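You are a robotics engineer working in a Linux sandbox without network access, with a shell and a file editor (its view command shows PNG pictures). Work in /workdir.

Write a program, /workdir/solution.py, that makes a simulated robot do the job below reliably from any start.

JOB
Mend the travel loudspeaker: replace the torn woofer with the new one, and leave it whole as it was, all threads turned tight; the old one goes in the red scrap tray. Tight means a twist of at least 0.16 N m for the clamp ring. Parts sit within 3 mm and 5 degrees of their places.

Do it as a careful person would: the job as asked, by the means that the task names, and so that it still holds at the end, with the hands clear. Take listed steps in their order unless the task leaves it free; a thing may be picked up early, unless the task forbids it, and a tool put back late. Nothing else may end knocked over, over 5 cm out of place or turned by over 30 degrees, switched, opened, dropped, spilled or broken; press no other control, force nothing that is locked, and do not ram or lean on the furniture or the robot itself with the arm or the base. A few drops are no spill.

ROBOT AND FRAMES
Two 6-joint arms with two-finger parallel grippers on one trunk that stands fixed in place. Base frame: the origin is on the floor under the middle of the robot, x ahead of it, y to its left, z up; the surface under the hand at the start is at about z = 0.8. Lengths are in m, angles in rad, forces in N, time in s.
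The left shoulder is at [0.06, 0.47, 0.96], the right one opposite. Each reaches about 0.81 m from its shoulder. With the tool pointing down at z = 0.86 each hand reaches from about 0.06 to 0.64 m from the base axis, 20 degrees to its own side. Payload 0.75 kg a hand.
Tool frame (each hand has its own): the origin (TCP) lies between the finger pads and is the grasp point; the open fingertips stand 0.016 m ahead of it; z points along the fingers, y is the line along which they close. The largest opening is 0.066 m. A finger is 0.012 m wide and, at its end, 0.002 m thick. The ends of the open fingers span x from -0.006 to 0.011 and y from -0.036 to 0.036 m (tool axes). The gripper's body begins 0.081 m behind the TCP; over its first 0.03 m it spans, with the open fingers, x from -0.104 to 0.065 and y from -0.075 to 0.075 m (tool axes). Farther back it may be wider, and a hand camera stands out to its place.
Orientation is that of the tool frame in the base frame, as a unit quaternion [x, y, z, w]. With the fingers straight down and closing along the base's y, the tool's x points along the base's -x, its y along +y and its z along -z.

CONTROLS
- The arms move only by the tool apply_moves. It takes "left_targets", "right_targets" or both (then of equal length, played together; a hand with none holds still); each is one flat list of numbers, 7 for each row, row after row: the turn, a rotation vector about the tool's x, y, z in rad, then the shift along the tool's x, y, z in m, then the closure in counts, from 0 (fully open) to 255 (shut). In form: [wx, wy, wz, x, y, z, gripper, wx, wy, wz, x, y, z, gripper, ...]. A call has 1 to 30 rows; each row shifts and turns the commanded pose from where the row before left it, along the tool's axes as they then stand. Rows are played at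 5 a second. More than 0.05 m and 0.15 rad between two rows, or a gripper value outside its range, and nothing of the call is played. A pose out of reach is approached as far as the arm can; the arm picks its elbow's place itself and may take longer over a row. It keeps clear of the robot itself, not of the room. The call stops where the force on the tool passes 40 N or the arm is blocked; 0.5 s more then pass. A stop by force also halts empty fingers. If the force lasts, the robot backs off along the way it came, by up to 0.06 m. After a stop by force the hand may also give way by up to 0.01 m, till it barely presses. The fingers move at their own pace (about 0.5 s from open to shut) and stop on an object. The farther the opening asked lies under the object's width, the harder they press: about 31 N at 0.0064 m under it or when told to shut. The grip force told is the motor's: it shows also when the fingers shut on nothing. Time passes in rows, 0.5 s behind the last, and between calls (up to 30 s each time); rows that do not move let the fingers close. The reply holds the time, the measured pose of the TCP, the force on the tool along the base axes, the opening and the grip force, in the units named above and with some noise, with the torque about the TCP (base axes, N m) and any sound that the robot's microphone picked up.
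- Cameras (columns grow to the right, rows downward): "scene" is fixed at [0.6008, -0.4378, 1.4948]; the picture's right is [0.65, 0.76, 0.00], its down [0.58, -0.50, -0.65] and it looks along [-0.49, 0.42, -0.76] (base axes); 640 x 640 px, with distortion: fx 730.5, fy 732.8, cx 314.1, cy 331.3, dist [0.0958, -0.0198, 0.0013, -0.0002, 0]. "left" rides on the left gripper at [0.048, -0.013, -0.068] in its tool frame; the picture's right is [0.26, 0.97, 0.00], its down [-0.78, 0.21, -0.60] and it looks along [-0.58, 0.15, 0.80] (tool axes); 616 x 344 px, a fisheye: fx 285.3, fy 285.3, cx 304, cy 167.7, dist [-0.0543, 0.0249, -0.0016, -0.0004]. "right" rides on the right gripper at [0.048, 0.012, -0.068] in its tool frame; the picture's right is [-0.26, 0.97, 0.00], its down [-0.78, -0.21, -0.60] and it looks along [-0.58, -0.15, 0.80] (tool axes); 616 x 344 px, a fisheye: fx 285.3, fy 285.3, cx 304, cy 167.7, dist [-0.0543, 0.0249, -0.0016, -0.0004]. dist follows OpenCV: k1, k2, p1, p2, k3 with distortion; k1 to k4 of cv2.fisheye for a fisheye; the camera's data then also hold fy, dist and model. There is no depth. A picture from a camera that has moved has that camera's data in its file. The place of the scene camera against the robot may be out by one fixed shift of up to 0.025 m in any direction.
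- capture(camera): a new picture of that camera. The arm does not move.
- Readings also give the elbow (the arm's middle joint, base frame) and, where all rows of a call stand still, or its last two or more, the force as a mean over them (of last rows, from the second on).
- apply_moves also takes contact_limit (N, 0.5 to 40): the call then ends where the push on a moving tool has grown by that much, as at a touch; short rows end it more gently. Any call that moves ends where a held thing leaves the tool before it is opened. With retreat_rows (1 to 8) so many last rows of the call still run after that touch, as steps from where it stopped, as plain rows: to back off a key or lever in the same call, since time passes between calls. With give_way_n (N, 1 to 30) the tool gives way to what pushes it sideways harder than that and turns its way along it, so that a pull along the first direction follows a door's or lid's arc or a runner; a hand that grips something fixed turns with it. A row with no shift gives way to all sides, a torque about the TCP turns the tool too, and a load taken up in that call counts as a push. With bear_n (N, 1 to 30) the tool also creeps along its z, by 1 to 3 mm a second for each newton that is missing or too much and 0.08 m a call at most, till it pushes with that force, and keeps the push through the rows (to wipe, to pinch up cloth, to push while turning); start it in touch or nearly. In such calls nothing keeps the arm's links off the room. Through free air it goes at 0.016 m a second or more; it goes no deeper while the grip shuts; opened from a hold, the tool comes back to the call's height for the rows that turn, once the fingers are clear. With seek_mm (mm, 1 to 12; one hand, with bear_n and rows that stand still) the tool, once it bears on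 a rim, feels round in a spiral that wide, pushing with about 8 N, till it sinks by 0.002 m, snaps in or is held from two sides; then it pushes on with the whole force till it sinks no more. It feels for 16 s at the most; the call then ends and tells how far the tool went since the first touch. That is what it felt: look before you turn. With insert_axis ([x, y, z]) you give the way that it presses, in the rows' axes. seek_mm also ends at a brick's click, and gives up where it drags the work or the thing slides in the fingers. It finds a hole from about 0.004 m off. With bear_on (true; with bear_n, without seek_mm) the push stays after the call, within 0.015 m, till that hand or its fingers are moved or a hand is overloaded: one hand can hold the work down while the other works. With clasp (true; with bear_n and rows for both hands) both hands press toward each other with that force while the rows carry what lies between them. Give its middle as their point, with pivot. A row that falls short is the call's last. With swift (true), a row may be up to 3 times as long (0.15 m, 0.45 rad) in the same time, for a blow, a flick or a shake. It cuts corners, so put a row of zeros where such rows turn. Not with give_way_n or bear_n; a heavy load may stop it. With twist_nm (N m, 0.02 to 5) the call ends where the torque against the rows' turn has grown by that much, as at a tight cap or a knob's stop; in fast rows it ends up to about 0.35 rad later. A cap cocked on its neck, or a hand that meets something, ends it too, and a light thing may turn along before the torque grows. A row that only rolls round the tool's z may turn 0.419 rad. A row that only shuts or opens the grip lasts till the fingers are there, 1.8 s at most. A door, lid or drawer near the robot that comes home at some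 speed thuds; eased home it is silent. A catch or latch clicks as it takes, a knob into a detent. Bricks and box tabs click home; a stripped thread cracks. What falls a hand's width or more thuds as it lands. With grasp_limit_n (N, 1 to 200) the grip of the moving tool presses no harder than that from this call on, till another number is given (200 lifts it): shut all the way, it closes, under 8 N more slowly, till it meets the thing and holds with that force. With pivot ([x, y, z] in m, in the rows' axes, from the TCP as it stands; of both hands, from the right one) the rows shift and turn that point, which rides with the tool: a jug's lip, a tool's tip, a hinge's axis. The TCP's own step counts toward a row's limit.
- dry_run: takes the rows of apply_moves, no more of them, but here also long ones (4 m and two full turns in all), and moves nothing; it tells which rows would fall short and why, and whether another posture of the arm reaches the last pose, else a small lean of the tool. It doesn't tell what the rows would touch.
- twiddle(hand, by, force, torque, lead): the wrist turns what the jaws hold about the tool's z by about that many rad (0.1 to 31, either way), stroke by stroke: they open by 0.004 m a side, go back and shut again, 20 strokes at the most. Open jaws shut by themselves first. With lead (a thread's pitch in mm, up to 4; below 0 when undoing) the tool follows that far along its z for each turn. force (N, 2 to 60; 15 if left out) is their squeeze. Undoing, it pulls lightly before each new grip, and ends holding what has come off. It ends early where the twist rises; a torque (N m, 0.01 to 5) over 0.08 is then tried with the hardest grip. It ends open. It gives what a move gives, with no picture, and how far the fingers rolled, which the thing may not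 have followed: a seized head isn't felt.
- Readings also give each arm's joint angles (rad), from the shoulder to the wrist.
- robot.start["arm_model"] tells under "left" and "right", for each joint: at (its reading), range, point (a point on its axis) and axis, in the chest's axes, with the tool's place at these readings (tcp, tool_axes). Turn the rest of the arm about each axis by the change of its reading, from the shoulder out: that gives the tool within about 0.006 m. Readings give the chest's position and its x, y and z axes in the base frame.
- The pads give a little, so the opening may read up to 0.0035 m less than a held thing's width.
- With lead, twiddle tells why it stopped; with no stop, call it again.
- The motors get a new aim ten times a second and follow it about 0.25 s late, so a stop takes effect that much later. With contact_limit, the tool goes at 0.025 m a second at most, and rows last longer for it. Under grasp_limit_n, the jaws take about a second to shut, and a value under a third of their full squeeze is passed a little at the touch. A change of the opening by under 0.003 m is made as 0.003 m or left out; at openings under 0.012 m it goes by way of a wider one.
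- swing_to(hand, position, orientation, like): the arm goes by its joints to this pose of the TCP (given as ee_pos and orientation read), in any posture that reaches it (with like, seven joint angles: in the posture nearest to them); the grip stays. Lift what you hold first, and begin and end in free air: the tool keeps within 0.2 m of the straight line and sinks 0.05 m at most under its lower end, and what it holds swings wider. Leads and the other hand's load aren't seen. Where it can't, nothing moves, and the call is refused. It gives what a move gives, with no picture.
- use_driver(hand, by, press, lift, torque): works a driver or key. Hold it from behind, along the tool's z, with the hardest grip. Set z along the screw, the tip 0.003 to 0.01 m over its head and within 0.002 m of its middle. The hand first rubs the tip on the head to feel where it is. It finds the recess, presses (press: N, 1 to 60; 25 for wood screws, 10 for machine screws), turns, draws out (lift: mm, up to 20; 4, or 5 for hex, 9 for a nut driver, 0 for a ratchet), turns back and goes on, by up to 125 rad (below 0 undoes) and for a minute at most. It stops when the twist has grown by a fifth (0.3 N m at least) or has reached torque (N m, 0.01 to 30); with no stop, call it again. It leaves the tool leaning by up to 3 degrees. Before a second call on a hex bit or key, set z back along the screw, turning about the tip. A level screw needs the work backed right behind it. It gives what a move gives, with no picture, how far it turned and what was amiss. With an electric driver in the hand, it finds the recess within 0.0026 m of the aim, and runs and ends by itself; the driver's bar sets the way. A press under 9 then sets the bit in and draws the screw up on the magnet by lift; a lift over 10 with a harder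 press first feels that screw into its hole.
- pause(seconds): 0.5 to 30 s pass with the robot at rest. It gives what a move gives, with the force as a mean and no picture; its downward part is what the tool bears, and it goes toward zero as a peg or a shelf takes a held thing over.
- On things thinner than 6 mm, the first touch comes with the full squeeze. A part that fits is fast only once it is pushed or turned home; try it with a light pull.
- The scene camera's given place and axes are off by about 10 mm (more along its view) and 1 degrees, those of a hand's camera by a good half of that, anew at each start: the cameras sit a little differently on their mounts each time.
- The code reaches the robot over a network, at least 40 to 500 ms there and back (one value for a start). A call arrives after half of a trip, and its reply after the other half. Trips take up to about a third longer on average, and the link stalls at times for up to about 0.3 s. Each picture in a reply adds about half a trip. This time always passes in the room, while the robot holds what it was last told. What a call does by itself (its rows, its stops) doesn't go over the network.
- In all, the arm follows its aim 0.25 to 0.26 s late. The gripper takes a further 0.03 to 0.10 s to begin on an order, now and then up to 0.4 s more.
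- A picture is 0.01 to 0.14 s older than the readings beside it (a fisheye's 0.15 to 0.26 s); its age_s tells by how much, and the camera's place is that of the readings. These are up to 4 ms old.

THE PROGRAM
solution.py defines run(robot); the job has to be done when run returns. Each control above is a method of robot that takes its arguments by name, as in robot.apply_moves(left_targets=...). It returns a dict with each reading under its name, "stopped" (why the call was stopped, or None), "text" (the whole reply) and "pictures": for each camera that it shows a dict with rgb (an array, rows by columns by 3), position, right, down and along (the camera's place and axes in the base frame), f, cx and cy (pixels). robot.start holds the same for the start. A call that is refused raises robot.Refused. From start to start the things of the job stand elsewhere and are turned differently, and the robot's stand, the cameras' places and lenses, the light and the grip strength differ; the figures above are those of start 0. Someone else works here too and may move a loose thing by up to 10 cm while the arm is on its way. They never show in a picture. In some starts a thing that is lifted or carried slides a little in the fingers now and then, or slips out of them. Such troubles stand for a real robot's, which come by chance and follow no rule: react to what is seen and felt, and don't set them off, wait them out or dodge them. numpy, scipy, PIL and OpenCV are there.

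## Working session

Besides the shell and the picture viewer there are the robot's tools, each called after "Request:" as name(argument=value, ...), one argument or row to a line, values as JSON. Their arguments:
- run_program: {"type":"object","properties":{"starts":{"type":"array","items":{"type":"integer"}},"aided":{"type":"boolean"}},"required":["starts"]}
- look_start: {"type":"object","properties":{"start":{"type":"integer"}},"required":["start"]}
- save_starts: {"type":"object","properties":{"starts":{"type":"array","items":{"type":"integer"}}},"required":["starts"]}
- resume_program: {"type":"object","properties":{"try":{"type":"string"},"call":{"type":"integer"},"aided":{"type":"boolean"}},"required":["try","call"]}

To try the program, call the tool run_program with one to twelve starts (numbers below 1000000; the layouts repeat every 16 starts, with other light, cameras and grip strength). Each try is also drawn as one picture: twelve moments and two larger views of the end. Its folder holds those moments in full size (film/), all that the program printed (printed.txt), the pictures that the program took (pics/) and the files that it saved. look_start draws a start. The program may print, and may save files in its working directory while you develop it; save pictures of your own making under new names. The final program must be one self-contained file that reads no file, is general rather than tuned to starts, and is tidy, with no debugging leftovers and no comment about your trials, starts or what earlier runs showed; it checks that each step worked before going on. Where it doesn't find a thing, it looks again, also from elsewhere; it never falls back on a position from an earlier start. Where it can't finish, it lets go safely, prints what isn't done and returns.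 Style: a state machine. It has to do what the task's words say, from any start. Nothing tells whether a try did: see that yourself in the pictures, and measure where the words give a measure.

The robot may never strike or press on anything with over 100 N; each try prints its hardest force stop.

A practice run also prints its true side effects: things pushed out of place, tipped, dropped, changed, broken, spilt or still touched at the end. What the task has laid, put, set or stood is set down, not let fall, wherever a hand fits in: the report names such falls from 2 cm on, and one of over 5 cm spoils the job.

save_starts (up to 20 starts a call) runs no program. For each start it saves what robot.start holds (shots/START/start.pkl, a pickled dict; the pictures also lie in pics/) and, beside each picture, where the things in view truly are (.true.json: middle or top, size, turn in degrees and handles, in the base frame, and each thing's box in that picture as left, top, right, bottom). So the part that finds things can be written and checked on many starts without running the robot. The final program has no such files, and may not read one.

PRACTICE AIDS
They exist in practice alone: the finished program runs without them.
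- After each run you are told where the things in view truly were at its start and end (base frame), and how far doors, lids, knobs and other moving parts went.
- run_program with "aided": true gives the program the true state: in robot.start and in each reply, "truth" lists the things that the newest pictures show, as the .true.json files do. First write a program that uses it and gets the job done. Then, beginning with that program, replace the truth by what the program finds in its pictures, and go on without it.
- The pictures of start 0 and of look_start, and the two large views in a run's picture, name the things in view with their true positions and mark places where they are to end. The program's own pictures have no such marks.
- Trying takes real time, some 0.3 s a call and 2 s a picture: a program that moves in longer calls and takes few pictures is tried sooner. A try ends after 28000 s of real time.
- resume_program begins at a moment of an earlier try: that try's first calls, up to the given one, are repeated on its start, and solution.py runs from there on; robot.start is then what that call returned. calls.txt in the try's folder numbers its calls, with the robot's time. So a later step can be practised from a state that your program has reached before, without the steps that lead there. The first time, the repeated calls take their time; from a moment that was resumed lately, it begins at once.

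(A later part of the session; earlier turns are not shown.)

```bash
cd /workdir; cat dev/src/40_arm.py dev/src/60_hands.py
```

```text
# ---------------------------------------------------------------- the arms

FRICTION_BAND = np.array([2.5, 18.5, 4.5, 2.5, 4.5, 3.0]) * 1e-3   # how far a joint trails its aim
LEAST_STEP = np.array([1.5, 3.0, 2.0, 2.0, 2.0, 6.0]) * 1e-3
STIFFNESS = np.array([130.0, 150.0, 370.0, 40.0, 95.0, 40.0])      # N m per rad
WRIST_ROLL = np.eye(6)[5]
WIDEST = 0.066


class Trouble(Exception):
    """A step did not work; the job goes on from what is then seen."""


class Arm:
    """One arm: its readings, the error of those readings, and moves that allow for joint friction."""

    def __init__(self, robot, name, start):
        self.robot, self.name = robot, name
        self.side = 1 if name == "left" else -1
        self.signs = np.array([-self.side, 1, 1, -self.side, 1, -self.side])
        shoulder = np.array(start["arm_model"][name]["point"][1]) @ np.array(start["chest axes"])
        self.chain = Chain(shoulder + start["chest position"])
        self.error = np.zeros(9)        # joint offsets, then a shift of the whole arm
        self.other = None
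        self.closure = 0.0
        self.heard = ""
        self.read(start)
        self.aim = self.q.copy()
        self.stated_mount = inverse(self.chain.forward(self.q)) @ View(start["pictures"][name]).frame
        self.mount = self.stated_mount

    def read(self, reply):
        self.q = np.delete(reply[self.name + "_joint angles"], 2) * self.signs
        self.refine(pose(reply[self.name + "_ee_pos"], Rotation.from_quat(reply[self.name + "_orientation"]).as_matrix()))
        self.opening = reply[self.name + "_grip_width"]
        self.force = np.array(reply[self.name + "_force"])
        self.torque = np.array(reply[self.name + "_ft_torque"])

    def refine(self, read_tool):
        """The stated tool pose is steadier than the stated joint angles."""
        weight = np.array([1, 1, 1, 0.2, 0.2, 0.2])
        rows = self.chain.jacobian(self.q) * weight[:, None]
        miss = gap(read_tool, self.chain.forward(self.q)) * weight
        self.q = self.q + np.linalg.solve(rows.T @ rows + 1e-4 * np.eye(6), rows.T @ miss)

    def tool(self, q=None):
        """Where the tool truly is at these joint readings."""
        return shifted(self.chain.forward((self.q if q is None else q) + self.error[:6]), self.error[6:])

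    def joints_for(self, tool, near=None):
        """The joint readings at which the tool truly has that pose, or None."""
        q = self.chain.solve(shifted(tool, -self.error[6:]), None if near is None else near + self.error[:6])
        return None if q is None else q - self.error[:6]

    def sag(self, q):
        lever = np.linalg.norm((self.chain.forward(q)[:3, 3] - self.chain.shoulder)[:2])
        return np.array([0, 0.047 * lever, 0.007, 0, 0, 0])

    def picture(self):
        return self.robot.capture(camera=self.name)["pictures"][self.name]

    def look(self):
        view = View(self.picture(), self.tool() @ self.mount)
        mask_fingers(view, self.tool(), self.opening)
        return view

    def command(self, method, **arguments):
        reply = getattr(self.robot, method)(**arguments)
        self.read(reply)
        self.other.read(reply)
        self.heard += str(reply.get("heard") or "")
        return reply

    def anchor(self, aim):
        """Command these joint aims outright; rows are relative, and their small errors add up."""
        aim = np.clip(aim, JOINT_LOW + 0.02, JOINT_HIGH - 0.02)
        tool = self.chain.forward(aim)
        try:
            self.command("swing_to", hand=self.name, position=tool[:3, 3].tolist(),
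                         orientation=Rotation.from_matrix(tool[:3, :3]).as_quat().tolist(),
                         like=np.insert(aim * self.signs, 2, 0.0).tolist())
            self.aim = aim
        except self.robot.Refused:      # a swing wants more room round the other hand than rows do
            self.play([aim])

    def relax(self):
        """Command the pose at which the arm is at rest where it stands."""
        self.anchor(self.q - self.sag(self.q))

    def play(self, aims, rest=0, **options):
        """Send the commanded pose through these joint aims; tells whether the twist limit ended the move."""
        aims = list(aims) + [aims[-1]] * rest
        rows, last, ends = [], self.aim, []
        for aim in aims:
            step = gap(self.chain.forward(aim), self.chain.forward(last))
            count = int(max(np.linalg.norm(step[:3]) / 0.045, abs(aim - last).max() / 0.14, np.linalg.norm(step[3:]) / 0.14)) + 1
            if np.allclose(aim[:5], last[:5], rtol=0, atol=1e-9):
                count = int(abs(aim[5] - last[5]) / 0.3) + 1
            ends += list(np.linspace(last, aim, count + 1)[1:])
            last = aim
        for first, second in zip([self.aim] + ends, ends):
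            step = inverse(self.chain.forward(first)) @ self.chain.forward(second)
            rows.append([*turn_vector(step[:3, :3]), *step[:3, 3], self.closure])
        for index in range(0, len(rows), 30):
            targets = {self.name + "_targets": np.ravel(rows[index:index + 30]).tolist()}
            reply = self.command("apply_moves", **targets, **options)
            self.aim = ends[index:index + 30][-1]
            if reply["stopped"]:
                self.aim, self.other.aim = self.q.copy(), self.other.q.copy()
                if "torque" in reply["stopped"]:
                    self.relax()
                    return True
                raise Trouble(f"the {self.name} arm was {reply['stopped'].split(';')[0]}")
            if "out of reach" in reply["text"]:
                raise Trouble(f"the {self.name} arm fell short")
        return False

    def follow(self, path, rest=0):
        """Take the joints along the path, each aimed ahead by the band in which friction holds it."""
        lead, last, aims = np.zeros(6), self.q, []
        for q in path:
            moves = abs(q - last) > LEAST_STEP
            lead, last = np.where(moves, np.sign(q - last) * FRICTION_BAND, lead), np.where(moves, q, last)
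            if not aims and len(path) > 1:
                aims.append(self.q + lead - self.sag(self.q))
            aims.append(q + lead - self.sag(q))
        self.play(aims, rest)

    def line(self, tool, step=0.02, start=None):
        """Joint readings along a straight way to that pose, or None where the arm can't follow it."""
        q = self.q if start is None else start
        first = self.tool(q)
        way = gap(tool, first)
        count = int(max(np.linalg.norm(way[:3]) / step, np.linalg.norm(way[3:]) / 0.12)) + 1
        path = []
        for share in np.linspace(0, 1, count + 1)[1:]:
            q = self.joints_for(nudge(first, way * share), q)
            if joint_room(q) < 0.02:
                return None
            path.append(q)
        return path

    def move(self, tool, step=0.02, rest=0):
        path = self.line(tool, step)
        if path is None:
            raise Trouble(f"the {self.name} arm can't reach its next pose")
        self.follow(path, rest)

    def settle(self, tool, across=0.001, height=0.0015):
        """Move to the pose and trim, with as few joints as will do, until the tool is there."""
        self.anchor(self.aim)
        self.move(tool, step=0.004, rest=1)
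        if self.tool()[2, 3] > tool[2, 3] + 0.015:
            raise Trouble(f"something is in the {self.name} hand's way")
        allowed = np.r_[across, across, height, np.radians([0.9, 0.9, 2.0])]
        lead, last, calm = np.zeros(6), np.zeros(6), False
        for slack in np.r_[np.ones(8), np.linspace(1, 2.5, 14)]:
            miss = gap(tool, self.tool()) / allowed
            there = max(np.hypot(*miss[:2]), abs(miss[2]), np.hypot(*miss[3:5]), abs(miss[5])) < slack + 0.25 * calm
            if there and calm:
                return
            if there:       # a joint that is still aimed ahead would creep on
                neutral = self.q - self.sag(self.q)
                self.play([np.clip(self.aim, neutral - FRICTION_BAND / 2, neutral + FRICTION_BAND / 2)], rest=1)
            else:
                step = self.trim(self.chain.jacobian(self.q + self.error[:6]) / allowed[:, None], miss)
                lead = np.where(step * last > 0, lead + 0.6 * step, 0.8 * np.sign(step) * FRICTION_BAND)
                self.play([self.q + step + lead - self.sag(self.q)], rest=1)
                last = step
            calm = there
        raise Trouble(f"the {self.name} hand doesn't get to its place")

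    @staticmethod
    def trim(rows, miss):
        """The joint step that best makes up the miss, given that each joint it moves adds its own scatter."""
        def outcome(used):
            step = np.zeros(6)
            step[used] = np.linalg.lstsq(rows[:, used], miss, rcond=None)[0]
            return ((rows @ step - miss) ** 2).sum() + 0.4 * ((rows * LEAST_STEP)[:, used] ** 2).sum(), step
        choices = grid(*[[False, True]] * 6)[1:]
        return min(map(outcome, choices), key=lambda found: found[0])[1]

    def set_opening(self, opening, force=200):
        self.closure = float(np.clip(255 * (1 - opening / WIDEST), 0, 255))
        self.play([self.aim], grasp_limit_n=force)

    def squeeze(self, force=200):
        self.play([self.aim], rest=1, grasp_limit_n=force)

    def grip(self):
        """Shut the fingers softly, so that they centre what they meet, and then firmly."""
        self.set_opening(0.0, force=4)
        self.squeeze()

    def release(self):
        """Open by degrees and with a light downward push, so that nothing drops or is jolted."""
        self.push(-Z * 3)
        self.set_opening(min(self.opening + 0.004, WIDEST))
        self.set_opening(WIDEST)

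    def holds(self, part):
        radii = (part.radius, MAGNET_RADIUS) if part in (NEW, TORN) else (part.radius,)
        return self.closure > 0 and any(abs(self.opening + 0.0015 - 2 * radius) < 0.003 for radius in radii)

    def push(self, force, point=None, torques=(0 * Z,)):
        """Make the tool, which something holds where it is, push with that force, through each of the torques."""
        give = self.chain.jacobian(self.q + self.error[:6], point).T / STIFFNESS[:, None]
        self.play([self.q - self.sag(self.q) + give @ np.r_[force, torque] for torque in torques], rest=1)

    def roll_to(self, angle):
        self.play([self.aim + WRIST_ROLL * (angle - self.q[5])], rest=1)

    def roll_friction(self):
        """The twist that the wrist reads when it rolls clockwise in free air."""
        readings = []
        for _ in range(5):
            self.play([self.aim + WRIST_ROLL * 0.03], rest=1)
            readings.append(self.torque @ -self.tool()[:3, 2])
        return max(*readings, 0.0)

    def screw(self, centre, angle, step=0.13, **options):
        """Turn the hand clockwise about the upright through `centre`, keeping up its push."""
        tool, q, aims = self.tool(), self.q, []
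        for turned in np.linspace(0, angle, int(abs(angle) / step) + 2)[1:]:
            q = self.joints_for(pose(centre) @ flat_pose(0, 0, 0, -turned) @ pose(-centre) @ tool, q)
            if joint_room(q) < 0.02:
                raise Trouble(f"the {self.name} arm can't follow the turn")
            aims.append(self.aim + q - self.q)
        return self.play(aims, rest=1, **options)


# ---------------------------------------------------------------- the hands among the things

PARKED = np.array([0.0, -0.35, 2.0, 0.0, 1.3, 0.0])
FREE_HEIGHT = TABLE + 0.085         # an empty hand travels above everything on the near part of the bench
CARRY_HEIGHT = TABLE + 0.035        # a part is carried low, and raised only over what is in its way
LEANS = np.radians([0, -10, 10, -20, 20, -30, 30])
FULL_LEANS = np.radians([0, -15, 15, -30, 30, -45, 45])
ON_EDGE = np.pi / 2


@dataclass
class Stance:
    """A pose that a hand can take up, and how awkward it is."""
    hand: "Hand"
    tool: np.ndarray
    q: np.ndarray
    balls: np.ndarray
    room: float
    cost: float


def easiest(stances):
    return min(filter(None, stances), key=lambda stance: stance.cost, default=None)


def likeness(q, postures):
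    return sum(max(0.0, 1 - np.linalg.norm((q - other) * [1, 1, 1, 1.2, 1.2, 0.6])) for other in postures)


def turns_of(frame, count=12):
    return [frame @ flat_pose(0, 0, 0, 2 * np.pi * index / count) for index in range(count)]


class Hand(Arm):
    """An arm that finds its way among the things, and takes and places them by sight."""

    def __init__(self, cell, name):
        super().__init__(cell.robot, name, cell.robot.start)
        self.cell = cell
        self.sightings = 0
        self.part = None
        self.held = None        # the held part's frame in the tool's
        self.askew = False      # whether it may have tipped in the fingers by an unknown angle
        self.shunned = []       # joint readings at which a step has failed

    def stretch(self, point):
        return apart(point, self.chain.shoulder)

    def load(self, q=None):
        return self.tool(q) @ self.held

    # ------------------------------------------------ choosing poses

    def stance(self, tool, solids, opening=WIDEST, laden=False):
        q = self.joints_for(tool)
        if tool[2, 2] > -0.64 or not (posture_ok(q) and posture_ok(self.joints_for(shifted(tool, Z * 0.035)))):
            return None
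        balls = arm_balls(self, q, opening)
        room = solid_gap(balls, solids)
        slant = np.arccos(min(-tool[2, :3] @ unit(TIP - self.mount[:3, 3]), 1))
        cost = ((np.pi - tilt_of(tool)) ** 2 + 0.3 * slant ** 2 + 0.1 * abs(q[3]) + 0.01 * q[5] ** 2
                + 25 * max(0.0, 0.015 - room) + max(0.0, 0.9 - q[2]) + max(0.0, 0.6 - q[4])
                + 0.5 * likeness(q, self.shunned))
        if apart(tool[:3, 3], self.cell.case[:3, 3]) < 0.02:    # the case is hidden under the camera, and behind a load
            along = tool[:3, 0] @ self.cell.case[:3, 0]
            cost += 0.6 * max(0.0, along - 0.3, laden * (-1.5 * along - 0.35))
        return Stance(self, tool, q, balls, room, cost) if room > 0.002 else None

    def grasps(self, part, frame, leans):
        solids, headings = self.cell.obstacles(part, frame), HEADINGS
        if np.sin(tilt_of(frame)) > 0.2:
            headings = np.arctan2(frame[1, 2], frame[0, 2]) + np.array([0, np.pi])
        found = [self.stance(grasp_pose(part, frame, hand_axes(*angles)), solids) for angles in grid(headings, leans)]
        return sorted(filter(None, found), key=lambda stance: stance.cost)

    def presses(self, spot, leans, solids):
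        """Stances with the shut fingertips on the spot."""
        axes = [hand_axes(*angles) for angles in grid(HEADINGS, leans)]
        return list(filter(None, [self.stance(placed(spot, each, lowest_corner(each)), solids, 0.0) for each in axes]))

    def placing(self, part, held, targets, start):
        """The easiest stance with the part, held like that, at one of the targets; the grille rather at the first."""
        solids = self.cell.obstacles(part, targets[0])
        found = [self.stance(target @ inverse(held), solids, laden=True) for target in targets]
        for index, stance in enumerate(found):
            if stance:
                stance.cost += 0.03 * abs(stance.q[5] - start[5]) + 0.5 * (part is GRILLE and index > 0)
        return easiest(found)

    # ------------------------------------------------ getting about

    def balls(self, q):
        balls = arm_balls(self, q, self.opening)
        if self.part:
            rim = circle(8) * (self.part.radius - 0.006)
            rims = np.r_[rim - Z * 0.006, rim - Z * (self.part.height - 0.006)]
            balls = np.r_[balls, np.c_[apply(self.load(q), rims), np.full(16, 0.006 + 0.012 * self.askew)]]
        return balls

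    def raised(self, q, lift):
        return q - np.eye(6)[1] * lift / max(0.15, self.stretch(self.tool(q)[:3, 3]))

    def route(self, waypoints):
        """A way through the joints, raised at the shoulder over whatever lies on it."""
        path, solids = [self.q], self.cell.solids()
        for goal in waypoints:
            distance = np.linalg.norm(gap(self.tool(goal), self.tool(path[-1]))[:3])
            count = int(max((abs(goal - path[-1]) / [1, 1, 1, 1, 1, 1.2]).max() / 0.1, distance / 0.025)) + 1
            path += list(np.linspace(path[-1], goal, count + 1)[1:])
        path = np.array(path)
        high = path.copy()
        for _ in range(2):
            floor = CARRY_HEIGHT if self.part else FREE_HEIGHT
            high = np.array([self.raised(q, lift_needed(self.balls(q), solids, floor, 0.012)) for q in high])
        high[:, 1] = path[:, 1] - ndimage.maximum_filter1d(path[:, 1] - high[:, 1], 3)
        return [*high, path[-1]]

    def gap_to_other(self, path):
        return ball_gap(np.array([self.balls(q) for q in path]), self.other.balls(self.other.q)).min()

    def travel(self, goal):
        """Through free air to these joint readings, drawn in on the way where the other hand is near."""
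        if goal is None or joint_room(goal) < 0.02:
            raise Trouble(f"the {self.name} arm can't reach its next pose")
        start_in, goal_in = (q + (PARKED - q) * [0, 0.45, 0.45, 0, 0, 0] for q in (self.q, goal))
        best = (min(0.004, self.gap_to_other([self.q]) - 0.005), None)
        for detour in ([], [goal_in], [start_in], [start_in, goal_in]):
            path = self.route(detour + [goal])
            if self.gap_to_other(path) > best[0] + 0.002:
                best = (self.gap_to_other(path), path)
            if best[0] > 0.03:
                break
        if best[1] is None:
            raise Trouble("the hands are in each other's way")
        self.follow(best[1], rest=1)

    def hover(self, tool, height):
        self.travel(self.joints_for(shifted(tool, Z * height)))

    def rise(self, height=0.03):
        """Straight up; where the arm is too stretched for that, by the shoulder alone."""
        self.follow(self.line(shifted(self.tool(), Z * height), 0.005) or [self.raised(self.q, height)], rest=1)

    def park(self):
        goal = np.r_[PARKED[:5], np.clip(self.q[5], -1.5, 1.5)]
        if abs(self.q - goal).max() > 0.1:
            self.travel(goal)

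    # ------------------------------------------------ looking

    def viewpoints(self, point, distance):
        """Joint readings at which the camera sees the point past the fingertips, each with the view's slant."""
        camera = self.mount[:3, 3]
        sight = unit(TIP + X * 0.008 - camera)
        for angles in grid(HEADINGS, FULL_LEANS):
            axes = hand_axes(*angles)
            q = self.joints_for(placed(point, axes, camera + sight * distance))
            if posture_ok(q, 0.15) and not lift_needed(self.balls(q), [], FREE_HEIGHT, 0.0):
                yield q, np.arccos(min(-(axes @ sight)[2], 1))

    def go_to_view(self, point, distance, unlike=()):
        """Bring the camera near the point, in a posture that differs from those in `unlike`; False if out of reach."""
        def cost(choice):
            q, slant = choice
            return slant ** 2 + 0.25 * abs(q - self.q).max() + 0.1 * abs(q[3]) + 3 * likeness(q, unlike)

        for farther in (1.0, 1.25, 1.6, 2.0):
            choices = list(self.viewpoints(point, distance * farther))
            if choices:
                self.other.park()
                self.travel(min(choices, key=cost)[0])
                return True
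        return False

    def check_grip(self):
        if not self.holds(self.part):
            raise Trouble(f"the {self.part.name} has slipped from the fingers")

    def check_load(self, view):
        """Make sure that the part is still held, and measure how it now sits in the fingers."""
        self.check_grip()
        if self.part is TORN or not upright(self.load()):
            return
        seen = see_part(view, self.part, self.load(), 0.008, 0.002, 3)
        self.askew = seen is None
        if seen:
            tilted = tilt_of(seen.frame) > np.radians(1.5 if self.part is GRILLE else 4)
            self.held = inverse(self.tool()) @ (seen.frame if tilted else levelled(seen.frame))

    def sight_case(self, reach=0.012):
        """Look at the case, and at what the hand holds; returns the case's pose and the view."""
        view = self.look()
        if self.part:
            self.check_load(view)
        case = self.cell.sight_case(self, view, reach, [(self.part, self.load())] if self.part else [])
        if case is None:
            self.cell.lose(SPEAKER)
        return case, view

    def sight(self, part, reach, view=None):
        """The pose of a part that lies on the bench or in the tray, or sits in the case."""
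        cell, seated = self.cell, part is NECK or self.cell.where[part] is Place.CASE
        if seated and (part in (NECK, TORN) or cell.untouched(part)):
            return self.sight_case(reach)[0] @ pose(Z * part.seat)
        view = view or self.look()
        if seated:
            case = cell.sight_case(self, view, reach)
            if seen := see_part(view, part, cell.seat(part), reach if case is None else 0.008, 0.003, 3):
                return levelled(seen.frame)
            cell.lose(SPEAKER if case is None else part)
        if part is TORN or cell.astray(part):
            slack = 0.2 * (cell.where[part] is Place.TRAY)      # against the red, its colours are proof enough
            frame = locate([view], part, cell.frames[part], min(reach, 0.02), any_tilt=False, edge_slack=slack)
        else:
            seen = see_part(view, part, cell.frames[part], reach, 0.002, 2) or cell.spot(view, part)
            frame = seen.frame if seen else None
        if frame is None:
            cell.lose(part)
        cell.note(part, frame)
        return levelled(frame) if upright(frame) else frame

    def inspect(self, part, guess):
        """The pose of a part that may lie anyhow, from close views from two sides; or None."""
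        views, postures = [], []
        while len(views) < 2 and self.go_to_view(middle_of(part, guess), 0.17, postures):
            postures.append(self.q.copy())
            views.append(self.look())
            self.cell.sight_case(self, views[-1])
        return identify(views, part, guess) if views else None

    # ------------------------------------------------ taking and placing

    def touch(self, tool):
        self.settle(shifted(tool, Z * 0.008), 0.0015, 0.003)
        self.move(shifted(tool, -Z * 0.002), step=0.003, rest=1)

    def reach_for(self, part, stance):
        """Bring the open fingers round the part; returns its pose."""
        known, axes = self.cell.frame_of(part), stance.tool[:3, :3]
        top = known[2, 3] + (0.0 if upright(known) else extent(part, known[:3, 2])[1])
        depth = top - apply(stance.tool, lowest_corner(axes))[2]
        self.hover(stance.tool, depth + 0.025)
        frame = self.sight(part, 0.03)
        if apart(frame[:3, 3], known[:3, 3]) > 0.02:
            raise Trouble(f"the {part.name} stands elsewhere than planned for")
        self.move(shifted(grasp_pose(part, frame, axes), Z * (depth + 0.007)), rest=1)
        above, frame = frame, self.sight(part, 0.01)
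        if apart(frame[:3, 3], above[:3, 3]) > 0.008:
            raise Trouble(f"the {part.name} has moved")
        self.settle(grasp_pose(part, frame, axes))
        return frame

    def clasp(self, part):
        self.grip()
        if not self.holds(part):
            raise Trouble(f"the fingers have not closed on the {part.name}")

    def gripped(self, part, known):
        """The pose of a part that the fingers have closed on, which may have shifted it a little."""
        seen = see_part(self.look(), part, known, 0.008, 0.003, 3)
        return levelled(seen.frame) if seen else known

    def take_up(self, part, held):
        self.part, self.held, self.askew = part, held, False
        self.cell.where[part] = Place.HAND
        self.cell.handled.add(part)

    def pick(self, part, stance):
        self.other.park()
        frame = self.reach_for(part, stance)
        self.clasp(part)
        self.take_up(part, held_frame(self.tool(), frame))
        self.rise()
        self.check_load(self.look())

    def holding_at(self, frame, height=0.0):
        """The tool's pose at which the held part is that much above the frame."""
        return shifted(frame, Z * height) @ inverse(self.held)

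    def bring_over(self, targets, height):
        """Carry the part above the easiest of the targets, which is returned."""
        stance = self.placing(self.part, self.held, targets, self.q)
        if stance is None:
            raise Trouble(f"the {self.name} arm can't bring the {self.part.name} to its place")
        self.hover(stance.tool, height)
        return stance.tool @ self.held

    def lower(self, frame, across=0.003):
        """Lower the part to the frame, and on until it bears on something."""
        self.settle(self.holding_at(frame, 0.006), across, 0.003)
        for depth in (0.006, 0.011, 0.016):
            self.move(self.holding_at(frame, -depth), step=0.003, rest=1)
            if self.load()[2, 3] > frame[2, 3] - depth + 0.0035:
                return

    def let_go(self):
        part, frame = self.part, self.load()
        self.release()
        self.part = None
        self.cell.note(part, frame)

    def draw_back(self):
        """Let go of whatever isn't being carried, and rise clear of the things."""
        self.relax()
        if self.part and not self.holds(self.part):
            part = self.part
            self.let_go()
            self.cell.where[part] = Place.UNKNOWN
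        elif self.part:
            self.squeeze()
        elif self.closure and self.opening > 0.01:
            self.release()
        if lift_needed(self.balls(self.q), self.cell.solids(), TABLE + 0.02, 0.008):
            self.rise()

    def put_down_here(self):
        """Lower the held part till it bears on whatever is under it, and let go."""
        while self.tool()[2, 3] > TABLE:
            height = self.tool()[2, 3]
            self.move(shifted(self.tool(), -Z * 0.015), 0.005, rest=1)
            if self.tool()[2, 3] > height - 0.005:
                break
        self.let_go()
        self.rise()

    def choose_spot(self, hands, suits):
        """A bare spot for the held part and its poses there: upright if it can be, else on its edge, else as it is."""
        for tilt, room in grid([0.0, ON_EDGE, tilt_of(self.load())], [0.012, 0.0]):
            for spot in islice(self.cell.free_spots(self.part, hands), 8 if room else 60):
                targets = resting(self.part, spot, tilt)
                stance = self.placing(self.part, self.held, targets, self.q)
                if stance and stance.room > room and suits(targets[0]):
                    return spot, targets
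        raise Trouble(f"there is no room to set the {self.part.name} down")

    def put_down(self, hands, suits=lambda frame: True):
        """Set the held part down where it is handy for these hands."""
        cell = self.cell
        spot, targets = self.choose_spot(hands, suits)
        target = self.bring_over(targets, CARRY_HEIGHT - TABLE)
        view = self.look()
        self.check_load(view)
        cell.notice(view)
        if min(solid.distance(spot) for solid in cell.solids()) < self.part.radius + 0.008:
            raise Trouble(f"the spot for the {self.part.name} is taken")
        bare, cell.bare = cell.bare, cell.bare & (apart(MAP, spot) > 0.015)     # if this fails, it isn't tried again
        self.lower(target)
        cell.bare = bare
        self.let_go()
        self.rise()
```

```bash
cd /workdir; cat dev/src/50_cell.py dev/src/45_space.py; cat dev/build.sh dev/ed.py
```

```text
# ---------------------------------------------------------------- what is known of the arms and the bench

ERROR_SPREAD = np.r_[np.radians([2.5, 1.0, 1.5, 3.5, 3.5, 3.0]), 0.004, 0.004, 0.003]
ROBOT_BASE = Solid(None, pose(), (BENCH_EDGE, 0.65), 0.0, TABLE + 0.035)


class Place(Enum):
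    CASE = "seated in the speaker"
    BENCH = "on the bench, or loose on the speaker"
    TRAY = "in the tray"
    HAND = "in a hand"
    UNKNOWN = "out of sight"


class Cell:
    """Where the things are, and one Kalman filter over both arms' reading errors and the case's place."""

    def __init__(self, robot):
        self.robot = robot
        self.left, self.right = self.hands = [Hand(self, name) for name in ("left", "right")]
        self.left.other, self.right.other = self.right, self.left
        self.case = None
        self.doubt = np.diag(np.r_[ERROR_SPREAD, ERROR_SPREAD, 0.02, 0.02, 0.05] ** 2)
        self.where = dict.fromkeys((SPEAKER, NEW, TRAY), Place.UNKNOWN) | dict.fromkeys((GRILLE, RING, TORN), Place.CASE)
        self.frames = {}
        self.handled = {RING}
        self.bare = np.zeros(len(MAP), bool)

    def case_may_have_moved(self, distance):
        self.doubt[18:, 18:] += np.diag([distance, distance, distance * 8]) ** 2

    def learn(self, arm, seen):
        """Take in a sighting of the case; returns the case's pose as that arm now places it."""
        in_tool = inverse(arm.tool()) @ seen.frame
        first = 9 * self.hands.index(arm)
        rows = np.zeros((6, 21))
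        rows[:, first:first + 6] = -arm.chain.jacobian(arm.q + arm.error[:6], seen.frame[:3, 3])
        rows[:3, first + 6:first + 9] = -np.eye(3)
        rows[[0, 1, 5], [18, 19, 20]] = 1
        noise = seen.covariance + np.diag(spread(0.0005, 0.0005, 0.2, 0.25) ** 2)
        self.doubt[first:first + 9, first:first + 9] += np.diag((0.03 * ERROR_SPREAD) ** 2)
        miss = gap(seen.frame, self.case)
        if miss @ np.linalg.solve(rows @ self.doubt @ rows.T + noise, miss) > 30:
            self.case_may_have_moved(0.1)
        total = rows @ self.doubt @ rows.T + noise
        if miss @ np.linalg.solve(total, miss) < 40:
            gain = self.doubt @ rows.T @ np.linalg.inv(total)
            change = gain @ miss
            self.doubt = self.doubt - gain @ rows @ self.doubt
            self.left.error, self.right.error = self.left.error + change[:9], self.right.error + change[9:18]
            self.case = nudge(self.case, np.array([*change[18:20], 0, 0, 0, change[20]]))
        return arm.tool() @ in_tool

    def case_outline(self, screens=()):
        return case_outline(self.outermost(), screens)

    def measure_case(self, view, reach, screens=()):
        """The best sighting of the case at its known place, else within about `reach`, else anywhere in the view."""
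        outline = self.case_outline(screens)
        known = fit_outline(view, self.case, outline, spread(0.004, 0.003, 1.0, 3))
        searched = search_case(view, outline, self.case, reach, min(reach, 0.024), 8 * reach)
        fits = [known, fit_outline(view, searched, outline, spread(0.01, 0.25 * reach, 90 * reach, 6))]
        if not any(fit and fit.share > 0.55 for fit in fits):
            fits.append(find_case(view, outline))
        fits = [fit for fit in fits if fit and fit.share > 0.4 and fit.support >= (20 if fit is known else 50)]
        seen = max(fits, key=lambda fit: fit.support * (1.25 if fit is known else 1), default=None)
        grille = seen and self.untouched(GRILLE) and see_grille(view, seen.frame @ pose(Z * GRILLE.seat), 0.012)
        if grille:
            foot = grille.frame @ pose(-Z * GRILLE.seat)
            foot = foot @ flat_pose(0, 0, 0, yaw_of(inverse(foot) @ seen.frame))
            tilt = np.degrees(np.sqrt(grille.covariance[3, 3] + grille.covariance[4, 4]))
            firm = fit_outline(view, foot, outline, spread(0.0003, 0.0003, tilt, 3), (3.5, 2.5))
            if firm and firm.support > 0.8 * seen.support:
                return firm
        return seen if seen and np.linalg.eigvalsh(seen.covariance[:3, :3]).max() < 0.0025 ** 2 else None

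    def sight_case(self, arm, view, reach=0.012, screens=()):
        """The case's pose as measured in this view, whose own pose is brought up to date; or None."""
        seen = self.measure_case(view, reach, screens)
        if seen is None:
            return None
        neck = self.learn(arm, seen) @ pose(Z * NECK.seat)
        view.frame = arm.tool() @ arm.mount
        arm.sightings += 1
        return levelled(neck) @ pose(-Z * NECK.seat)

    def scene(self):
        """A view from the scene camera, set right by the case where that shows in it."""
        view = View(self.robot.capture(camera="scene")["pictures"]["scene"])
        seen = find_case(view, self.case_outline()) if self.where[SPEAKER] is Place.BENCH else None
        if seen and np.linalg.norm(gap(self.case, seen.frame)[:3]) < 0.06:
            view.frame = shifted(view.frame, gap(self.case, seen.frame)[:3])
        return view

    def lose(self, part):
        self.where[part] = Place.UNKNOWN
        raise Trouble(f"the {part.name} is not where it was")

    def untouched(self, part):
        """Whether the part still sits in the case exactly as it was found."""
        return self.where[part] is Place.CASE and part not in self.handled

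    def outermost(self):
        """The part that covers the others in the case."""
        return next((part for part in (GRILLE, RING, TORN, NEW) if self.where[part] is Place.CASE), NECK)

    def seat(self, part):
        return self.case @ pose(Z * part.seat)

    def frame_of(self, part):
        """Where the part was last known to be, or None."""
        if part is SPEAKER:
            return self.case
        return self.seat(part) if part is NECK or self.where[part] is Place.CASE else self.frames.get(part)

    def note(self, part, frame):
        """Keep in mind that the part lies there, out of its seat."""
        if part is SPEAKER:
            self.where[part], self.case = Place.BENCH, flat_pose(*frame[:2, 3], TABLE, yaw_of(frame))
            self.case_may_have_moved(0.02)
            return
        self.where[part] = Place.BENCH
        if part is TRAY:
            frame = flat_pose(*frame[:2, 3], TABLE + TRAY.height, yaw_of(frame))
        elif not on_case(part, frame):
            frame = self.grounded(part, levelled(frame) if upright(frame) else frame)
            if self.in_tray(middle_of(part, frame)):
                self.where[part] = Place.TRAY
        self.frames[part] = frame

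    def grounded(self, part, frame):
        """The pose, raised or lowered so that the part rests on the bench or on the tray's floor."""
        return shifted(frame, Z * (TABLE + TRAY_FLOOR * self.in_tray(middle_of(part, frame)) - foot_of(part, frame)))

    def astray(self, part):
        """Whether the part has fallen over, or lies loose on the speaker."""
        return (part in PROFILES and self.where[part] in (Place.BENCH, Place.TRAY)
                and (not upright(self.frames[part]) or on_case(part, self.frames[part])))

    def taken(self, point, part):
        """Whether some other part is known to lie at the point."""
        return any(apart(point, self.frames[other][:3, 3]) < 0.025 for other in (GRILLE, RING, TORN, NEW)
                   if other is not part and self.where[other] in (Place.BENCH, Place.TRAY))

    def spot(self, view, part):
        """A sighting of the part standing anywhere on the bench, or None."""
        return next((seen for seen in spot_part(view, part, TABLE + part.height)
                     if (seen.support >= 100 if part is TRAY else not self.taken(seen.frame[:3, 3], part))), None)

    def clues(self, view, part):
        """Rough poses at which the view seems to show a part that may have fallen, those nearest its last place first."""
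        if part is not TORN and (seen := self.spot(view, part)):
            yield self.grounded(part, levelled(seen.frame))
        starts = [self.grounded(part, pose(point)) for point in likely_places(view, part)]
        starts.append(self.case @ pose(X * 0.06 + Z * (CASE_TOP + part.height)))
        if part.seat > self.outermost().seat:
            starts.append(shifted(self.seat(part), Z * 0.005))
        starts = [start for start in starts if view.shows(view.pixels(start[:3, 3]), 15)
                  and ROBOT_BASE.distance(start[:3, 3]) > 0 and not self.taken(start[:3, 3], part)]
        for start in sorted(starts, key=lambda start: apart(start[:3, 3], self.frames.get(part, self.case)[:3, 3]))[:5]:
            frame = locate([view], part, start, 0.025)
            if frame is not None and not self.taken(frame[:3, 3], part):
                yield start

    def notice(self, view):
        """Bring the places of the tray and the new woofer up to date, where they stand in this view."""
        for part in (TRAY, NEW):
            if self.where[part] in (Place.BENCH, Place.UNKNOWN) and part not in self.handled:
                if seen := self.spot(view, part):
                    self.note(part, seen.frame)

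    def in_tray(self, point):
        return TRAY in self.frames and abs(apply(inverse(self.frames[TRAY]), point)[:2]).max() < TRAY.radius

    def solids(self, without=()):
        found = [ROBOT_BASE]
        if self.case is not None:
            outer = self.outermost()
            half = (np.diff(CASE_ENDS)[0] / 2 - CASE_CORNER, CASE_HALF_WIDTH - CASE_CORNER)
            found += [Solid(SPEAKER, self.case @ pose(CASE_MIDDLE), half, CASE_CORNER, TABLE + CASE_TOP + 0.002),
                      Solid(NECK, self.case, (0, 0), outer.radius, TABLE + outer.seat + THREAD_LENGTH * (outer is RING))]
        for part, frame in self.frames.items():
            if part is TRAY and self.where[part] is Place.BENCH:
                found += [Solid(TRAY, frame @ flat_pose(0, 0, 0, side) @ pose(X * 0.048), (0, 0.048), 0.002, frame[2, 3])
                          for side in np.arange(4) * np.pi / 2]
            elif self.where[part] in (Place.BENCH, Place.TRAY):
                top = frame[2, 3] + extent(part, frame[:3, 2])[1]
                found.append(Solid(part, pose(middle_of(part, frame)), (0, 0), part.radius + 0.004 * self.astray(part), top))
        return [solid for solid in found if solid.owner not in without]

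    def obstacles(self, part, frame):
        """What a hand has to keep clear of, when it holds the part there."""
        if apart(frame[:3, 3], self.case[:3, 3]) < 0.02:
            return self.solids([part, SPEAKER, NECK])
        return self.solids([part, SPEAKER] if on_case(part, frame) else [part])

    def map_bench(self, view):
        """Mark as bare bench what looks bright and colourless in this view."""
        pixels = view.pixels(MAP)
        sight = MAP - view.frame[:3, 3]
        near = view.shows(pixels) & (np.linalg.norm(sight, axis=1) < 3 * view.frame[2, 3] - 3 * TABLE)
        self.bare |= near & (sample(view.smooth.min(0) * view.neutral, pixels) > 0.72)

    def bare_radius(self, bare):
        """For each place of the map, how far the bench is bare all round it."""
        bare = ndimage.binary_closing(bare.reshape(MAP_SHAPE))
        return ndimage.distance_transform_edt(bare).ravel() * MAP_STEP

    def free_spots(self, part, hands):
        """Places where the part can be set down for these hands, the handiest first."""
        room = np.min([solid.distance(MAP) for solid in self.solids([part])], axis=0) - part.radius
        bare = self.bare_radius(self.bare) - part.radius
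        cost = apart(MAP, self.case[:3, 3]) + 3 * np.maximum(0.035 - room, 0) + 3 * np.maximum(0.02 - bare, 0)
        cost += 3 * np.maximum(0.05 + part.radius - ROBOT_BASE.distance(MAP), 0)
        for hand in hands:
            cost += 2 * np.maximum(hand.stretch(MAP) - 0.53, 0)
        cost[(room < 0.015) | (bare < 0.004)] = np.inf
        while np.isfinite(cost.min()):
            spot = MAP[cost.argmin()]
            cost[apart(MAP, spot) < 0.02] = np.inf
            if not self.in_tray(spot):
                yield spot


# ---------------------------------------------------------------- room for the hands

TIP = np.array([0.0037, 0.0, 0.016])
TIP_CORNERS = np.array([[-0.001, 0.0, 0.016], [0.0085, 0.0, 0.016]])


@dataclass
class Solid:
    """An upright block with rounded corners."""
    owner: object
    frame: np.ndarray
    half: tuple
    corner: float
    top: float

    def distance(self, points):
        """How far the points are from its outline, as seen from above."""
        local = apply(inverse(self.frame), points)[..., :2]
        return np.linalg.norm(np.maximum(abs(local) - self.half, 0), axis=-1) - self.corner


def hand_balls(opening, camera):
    """Balls (x, y, z, radius) that cover the hand, in the tool frame; the four near the fingertips come last."""
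    half = opening / 2
    body = [(0, -0.05, -0.105, 0.032), (0, 0, -0.105, 0.036), (0, 0.05, -0.105, 0.032), (0, 0, -0.155, 0.04),
            (0, 0, -0.205, 0.042), (-0.075, 0, -0.12, 0.038), (camera[0] + 0.006, camera[1], camera[2] - 0.008, 0.018)]
    finger = [(0.002, 0.016, -0.058, 0.027), (0.002, 0.009, -0.027, 0.016), (0.003, 0.004, -0.006, 0.009),
              (0.0037, 0.001, 0.011, 0.005)]
    return np.array(body + [(x, side * (half + y), z, r) for x, y, z, r in finger for side in (-1, 1)])


def arm_balls(arm, q, opening):
    tool, points, _ = arm.chain.links(q + arm.error[:6])
    balls = hand_balls(opening, arm.mount[:3, 3])
    links = np.r_[np.linspace(points[1], points[2], 5), np.linspace(points[2], points[3], 6)[1:-1]]
    centres = np.r_[links, apply(tool, balls[:, :3])] + arm.error[6:]
    return np.c_[centres, np.r_[np.full(len(links), 0.045), balls[:, 3]]]


def ball_gap(first, second):
    """The least gap between two sets of balls; either may be a stack of sets."""
    offsets = first[..., :, None, :] - second[..., None, :, :]
    radii = first[..., :, None, 3] + second[..., None, :, 3]
    return (np.linalg.norm(offsets[..., :3], axis=-1) - radii).min((-1, -2))


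def solid_gap(balls, solids):
    gaps = [np.hypot(np.maximum(solid.distance(balls[:, :3]), 0), np.maximum(balls[:, 2] - solid.top, 0)) for solid in solids]
    return (np.min(gaps, axis=0) - balls[:, 3]).min()


def lift_needed(balls, solids, floor, margin):
    """How far the balls must rise to be above the floor, and clear of the solids by the margin."""
    lift = floor + balls[:, 3] - balls[:, 2]
    for solid in solids:
        overlap = (balls[:, 3] + margin) ** 2 - np.maximum(solid.distance(balls[:, :3]), 0) ** 2
        lift = np.maximum(lift, np.where(overlap > 0, solid.top + np.sqrt(abs(overlap)) - balls[:, 2], 0))
    return max(lift.max(), 0.0)


def hand_axes(heading, lean):
    """Fingers down and closing level, their tips leaning toward the heading."""
    return about_z(heading) @ about_y(np.pi - lean)


def heading_of(tool):
    return np.arctan2(-tool[0, 1], tool[1, 1])


def lowest_corner(axes, up=Z):
    return TIP_CORNERS[(TIP_CORNERS @ (up @ axes)).argmin()]


def grasp_pose(part, frame, axes, across=0.003):
    """The tool's pose when it holds the part by the end that faces it, `across` along the pads' width."""
    face, up = frame[:3, 3], frame[:3, 2]
    if up @ axes[:, 2] > 0:
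        face, up = face - up * part.height, -up
    grip = part.grip if upright(frame) else max(part.grip, 0.0095)
    pad = np.array([across, 0.0, TIP[2] - grip / 2])
    return placed(face - up * (grip + (lowest_corner(axes, up) - pad) @ (up @ axes)), axes, pad)


def held_frame(tool, frame):
    """The part's frame in the tool's. One that isn't upright counts as turned with its y along the tool's."""
    held = inverse(tool) @ frame
    return held if upright(frame) else held @ flat_pose(0, 0, 0, wrap(np.arctan2(-held[1, 0], held[1, 1]), np.pi))


def posture_ok(q, margin=0.1):
    return joint_room(q) > margin and q[2] > JOINT_LOW[2] + 0.3 and q[4] > 0.3 and abs(q[3]) < 1.5
#!/bin/bash
# build.sh -> final (no footer);  build.sh dbg -> with footer;  build.sh dev/eN.py -> experiment + footer;  CK=file.pkl embeds a checkpoint
cd /workdir
if [ -z "$1" ]; then cat dev/src/*.py > solution.py
elif [ "$1" = dbg ]; then cat dev/src/*.py dev/footer.py > solution.py
else cat dev/src/*.py "$@" dev/footer.py > solution.py; fi
if [ -n "$CK" ]; then echo "_STATE = '$(base64 -w0 $CK)'" >> solution.py; fi
python3 -m py_compile solution.py
python3 - <<'P'
import ast,collections
c=collections.Counter(n.name for n in ast.parse(open('/workdir/solution.py').read()).body if isinstance(n,(ast.FunctionDef,ast.ClassDef)))
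d=[k for k,v in c.items() if v>1 and k not in('run','identify')]
if d: print('DUPLICATE NAMES',d)
P
def sub(f, a, b):
    f='/workdir/dev/src/'+f if '/' not in f else f
    s=open(f).read(); assert s.count(a)==1, (f,s.count(a),a); open(f,'w').write(s.replace(a,b))
def between(f, a, b, new):
    """replace from marker a up to (not including) marker b"""
    f='/workdir/dev/src/'+f if '/' not in f else f
    s=open(f).read(); assert s.count(a)==1,(f,s.count(a),a); i=s.index(a); j=len(s) if b is None else s.index(b,i+1); open(f,'w').write(s[:i]+new+s[j:])
ARM,HANDS,REPAIR,CELL,THINGS,VISION,SPACE='40_arm.py','60_hands.py','70_repair.py','50_cell.py','30_things.py','20_vision.py','45_space.py'
```

```bash
cd /workdir; ls /tmp/woff* ; cat /tmp/woff.py; cat dev/kicks.py; cat dev/footer.py
```

```text
/tmp/woff.pkl
/tmp/woff.py
exec(open('/workdir/dev/bench.py').read())
def lazy_run(name,want):
    d=glob.glob(f'/workdir/runs/{name}*')[0]
    LOG,V=pickle.load(open(d+'/log.pkl','rb'))
    caps=[(i,r['pictures'][k['camera']]) for i,(m,k,r) in enumerate(LOG,1) if m=='capture']
    files=sorted(glob.glob(d+'/pics/*.png'),key=lambda f:(int(os.path.basename(f).split('_')[0]),f))[-len(caps):]
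    for pic,name,frame,tool,opening,truth in V:
        if not want(truth,opening,tool): continue
        p=dict(caps[pic-1][1]);p['rgb']=cv2.imread(files[pic-1])[...,::-1]
        v=View(p,frame); mask_fingers(v,tool,opening)
        yield caps[pic-1][0],v,truth
def want(T,opening,tool):
    if opening<0.06 or not all(k in T for k in ('travel loudspeaker','clamp ring','new woofer')): return False
    ring,new=(np.array(T[k]['centre']) for k in('clamp ring','new woofer'))
    if 'round grille' in T and np.hypot(*(np.array(T['round grille']['centre'])-ring)[:2])<0.04: return False
    return np.hypot(*(ring-new)[:2])<0.004 and ring[2]<0.8565 and T['clamp ring']['tilt']<2 and np.linalg.norm(tool[:3,3]-ring)<0.05
out={}
for run in runs(*sys.argv[1:]):
    rows=[]
    for call,v,T in lazy_run(run,want):
        ring=np.array(T['clamp ring']['centre']); z={856:.8636,851:.859}.get(int(round(ring[2]*1e3)),ring[2]+.008)
        seen=see_part(v,RING,flat_pose(*ring[:2],z),0.012,0.003,1)
        if not seen: continue
        top=seen.frame; guess=top@pose(-Z*(z-.856))
        c=fit_outline(v,guess,new_outline,spread(0.003,0.00003,0.05,1))
        if not c or c.share<0.6: continue
        off=(true_case(T)[:3,:3].T@(c.frame[:3,3]-guess[:3,3]))[:2]*1e3
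        rows.append((call,z,*off,T['new woofer']['yaw']-T['travel loudspeaker']['yaw']))
    out[run]=np.array(rows); print(run,' '.join(f'{int(r[0])}:{r[2]:.1f},{r[3]:.1f}' for r in rows[:9]),flush=True)
pickle.dump(out,open('/tmp/woff.pkl','wb'))
# kicks.py PATTERNS: every call in which the woofer under the ring spins against the case, by the kind of call
import pickle,glob,os,sys,numpy as np,collections
def T(r): return {t['name']:t for t in r.get('truth') or [] if 'centre' in t}
w=lambda a:(a+180)%360-180
c=lambda t,n:np.array(t[n]['centre'])*1e3
R,S='clamp ring','travel loudspeaker'; N=collections.Counter(); K=collections.defaultdict(list)
for d in sorted(sum([glob.glob('/workdir/runs/'+p+'*') for p in sys.argv[1:]],[])):
    if not os.path.exists(d+'/log.pkl'): continue
    LOG=[x for x in pickle.load(open(d+'/log.pkl','rb'))[0]]; W={}; lim={'left':200,'right':200}; F={}
    for i in range(1,len(LOG)):
        m,k,r=LOG[i]; t0,t1=T(LOG[i-1][2]),T(r)
        if m=='capture': continue
        arm=k.get('hand') or ('left' if 'left_targets' in k else 'right'); w0=W.get(arm,66); w1=W[arm]=r[arm+'_grip_width']*1e3
        l0=lim[arm]; lim[arm]=k.get('grasp_limit_n',l0); f0=F.get(arm,np.zeros(3)); F[arm]=np.array(r[arm+'_force'])
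        if not all(x in t0 and x in t1 for x in (R,S)) or not 850<c(t0,R)[2]<857: continue
        n=[x for x in ('new woofer','torn woofer') if x in t0 and x in t1 and np.linalg.norm((c(t0,x)-c(t0,R))[:2])<4]
        if not n or np.linalg.norm(np.array(r[arm+'_ee_pos'])*1e3-c(t0,R))>30: continue
        if 'round grille' in t0 and np.linalg.norm((c(t0,'round grille')-c(t0,R))[:2])<20: continue
        n=n[0]; rows=np.reshape(k.get(arm+'_targets',[0]*7),(-1,7)); roll=abs(rows[:,2].sum())
        kind=('open1' if w0<52<w1 else 'open2' if 52<w0<w1-3 else 'close' if w1<52<w0 else 'free' if w1>52 else 'squeeze' if lim[arm]>l0 else 'weaken' if lim[arm]<l0 else 'turn' if roll>.03 else 'push')
        if kind=='open1': kind+=('flat' if w0<49.6 else 'corner')+('soft' if l0<10 else 'hard')
        spin=w(t1[n]['yaw']-t0[n]['yaw']-t1[S]['yaw']+t0[S]['yaw']); moved=np.linalg.norm(c(t1,S)-c(t0,S))
        key=(n[:3],kind); N[key]+=1
        if abs(spin)>=3 and (kind!='turn' or c(t1,R)[2]>851.5) or moved>6 and kind!='turn': K[key].append(f"{os.path.basename(d).replace('_start','/')}@{i+1} z{c(t0,R)[2]-850:.0f} s{spin:.0f} m{moved:.0f} f{np.hypot(*f0[:2]):.0f}")
for key in sorted(N): print(key,len(K[key]),'/',N[key],'; '.join(K[key][:14]))


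# ---- development logging only
import pickle as _pickle, time as _time, traceback as _tb
np.set_printoptions(precision=1, suppress=True, linewidth=220)
_U = np.array([1e3, 1e3, 1e3, 57.3, 57.3, 57.3])
_dbg = open('dbg.txt', 'w'); _LOG = []; _NOW = {'truth': {}, 'n': 0, 'pic': 0, 't': 0}
def D(*a): print(f"[{_NOW['n']} p{_NOW['pic']} t{_NOW['t']:.0f}]", *a, file=_dbg, flush=True)
def TR():
    T = _NOW['truth']
    return ' | '.join(f"{n.split()[-1 if n[0] in 'trc' and 'woofer' not in n else 0]} {np.round(np.array(T[n]['centre']) * 1e3).astype(int)} y{T[n]['yaw']:.0f} t{T[n]['tilt']}" for n in ('travel loudspeaker', 'round grille', 'clamp ring', 'torn woofer', 'new woofer') if n in T)
class _Proxy:
    def __init__(s, r): s.r = r; s.start = r.start; s.Refused = r.Refused; s.note(r.start)
    def note(s, rep):
        if rep.get('truth'): _NOW['truth'] = {t['name']: t for t in rep['truth'] if 'centre' in t}
    def __getattr__(s, m):
        def call(**k):
            rep = getattr(s.r, m)(**k); _NOW['n'] += 1; s.note(rep); _NOW['t'] = rep.get('t', _NOW['t'])
            if m == 'capture': _NOW['pic'] += 1
            small = {a: b for a, b in rep.items() if a != 'pictures'}
            small['pictures'] = {c: {a: b for a, b in p.items() if a != 'rgb'} for c, p in rep.get('pictures', {}).items()}
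            _LOG.append((m, k, small))
            odd = [l for l in rep['text'].split('\n') if not l.startswith(('left_', 'right_', 'chest', 't:', 'taken')) and 'joints allow' not in l]
            odd = [l for l in odd if not l.startswith('stops so far')]
            if odd: D('  >>', m, odd)
            return rep
        return call
_VIEWS = []
_look = Arm.look
def _look2(s):
    v = _look(s); _VIEWS.append((_NOW['pic'], s.name, v.frame, s.tool(), s.opening, _NOW['truth'])); return v
Arm.look = _look2
_learn = Cell.learn
def _learn2(s, arm, seen):
    m = gap(seen.frame, s.case); r = _learn(s, arm, seen)
    D('learn', arm.name, seen.support, round(seen.share, 2), 'miss', m * _U, 'rest', gap(r, s.case) * _U, 'case', s.case[:2, 3] * 1e3, round(np.degrees(yaw_of(s.case)), 1), 'err', np.degrees(arm.error[:6]), arm.error[6:] * 1e3); return r
Cell.learn = _learn2
_settle = Arm.settle
def _settle2(s, tool, *a, **k):
    n = _NOW['n']
    try: _settle(s, tool, *a, **k)
    finally: D('settle', s.name, _NOW['n'] - n, gap(s.tool(), tool) * _U)
Arm.settle = _settle2
class _P(_pickle.Pickler):
    def persistent_id(s, o):
        if isinstance(o, _Proxy): return 'robot'
        if isinstance(o, type) and globals().get(o.__name__) is o and o.__module__ == __name__: return o.__name__
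class _UP(_pickle.Unpickler):
    def persistent_load(s, k): return s.robot if k == 'robot' else globals()[k]
def CK(obj, name):
    with open(f"ck_{_NOW['n']:04d}_{name}.pkl", 'wb') as f: _P(f).dump((obj, dict(_NOW)))
def LOAD(robot):
    import base64, io
    u = _UP(io.BytesIO(base64.b64decode(_STATE))); u.robot = robot; obj, now = u.load(); _NOW.update(now); _NOW['pic'] = 0
    P = {p.name: p for p in (GRILLE, RING, TORN, NEW, TRAY, SPEAKER, NECK)}; c = obj.cell
    c.where, c.frames = ({P[k.name]: v for k, v in d.items()} for d in (c.where, c.frames))
    c.handled, obj.seated, obj.fastened = ({P[k.name] for k in d} for d in (c.handled, obj.seated, obj.fastened))
    for h in obj.hands: h.part = h.part and P[h.part.name]; h.__dict__.setdefault('askew', False)
    return obj
_step = Repair.step
def _step2(s, state):
    CK(s, state.name); D('=====', state.name, TR()); return _step(s, state)
Repair.step = _step2
_print = print
def print(*a, **k):
    if 'file' not in k: D('PRINT', *a)
    import sys
    if 'file' not in k and sys.exc_info()[0] not in (None, Trouble): D(_tb.format_exc())
    _print(*a, **k)
_push = Arm.push
def _push2(s, force, *a, **k):
    h = s.heard; _push(s, force, *a, **k)
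    if abs(force[2]) > 10.5 or force[2] > 0: D('push', s.name, force[2], 'F', s.force, 'z', round(s.tool()[2, 3] * 1e3, 1))
Arm.push = _push2
_screw = Arm.screw
def _screw2(s, c, angle, *a, **k):
    r = _screw(s, c, angle, *a, **k); D('screw', round(angle, 2), 'Tz', s.torque[2], 'F', s.force[2], 'z', round(s.tool()[2, 3] * 1e3, 1), 'w', s.opening); return r
Arm.screw = _screw2
_fric = Arm.roll_friction
def _fric2(s):
    r = _fric(s); D('friction', r); return r
Arm.roll_friction = _fric2
def _run(robot):
    if '_STATE' not in globals(): return Repair(robot).run()
    r = LOAD(robot)
    if 'experiment' in globals(): return experiment(r)
    for h in r.hands: h.relax = lambda h=h: h.__dict__.pop('relax')
    r.run()
def run(robot):
    try: _run(_Proxy(robot)); D('===== END', TR())
    except Exception: D(_tb.format_exc()); raise
    finally: _pickle.dump((_LOG, _VIEWS), open('log.pkl', 'wb'))

_identify = identify
def identify(views, part, guess):
    f = _identify(views, part, guess); D('identify', part.name, len(views), guess[:3, 3] * 1e3, None if f is None else (middle_of(part, f) * 1e3, round(np.degrees(tilt_of(f)))), '|', [t for t in TR().split('|') if part.name.split()[-1 if part is RING else 0] in t]); return f
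_judge = Repair.judge
def _judge2(s, part, miss):
    D('judge', part.name, miss[:3, 3] * 1e3, round(np.degrees(tilt_of(miss)), 1)); _judge(s, part, miss)
Repair.judge = _judge2
_seat = Repair.sight_seat
def _seat2(s, hand, yaw, reach):
    r = _seat(s, hand, yaw, reach); D('seat', hand.part.name, gap(hand.load(), r)[:3] * 1e3, 'w', hand.opening); return r
Repair.sight_seat = _seat2
_fit = Repair.fit_grille
def _fit2(s):
    _fit(s); D('after fit', [p.name for p in s.fastened])
Repair.fit_grille = _fit2
```

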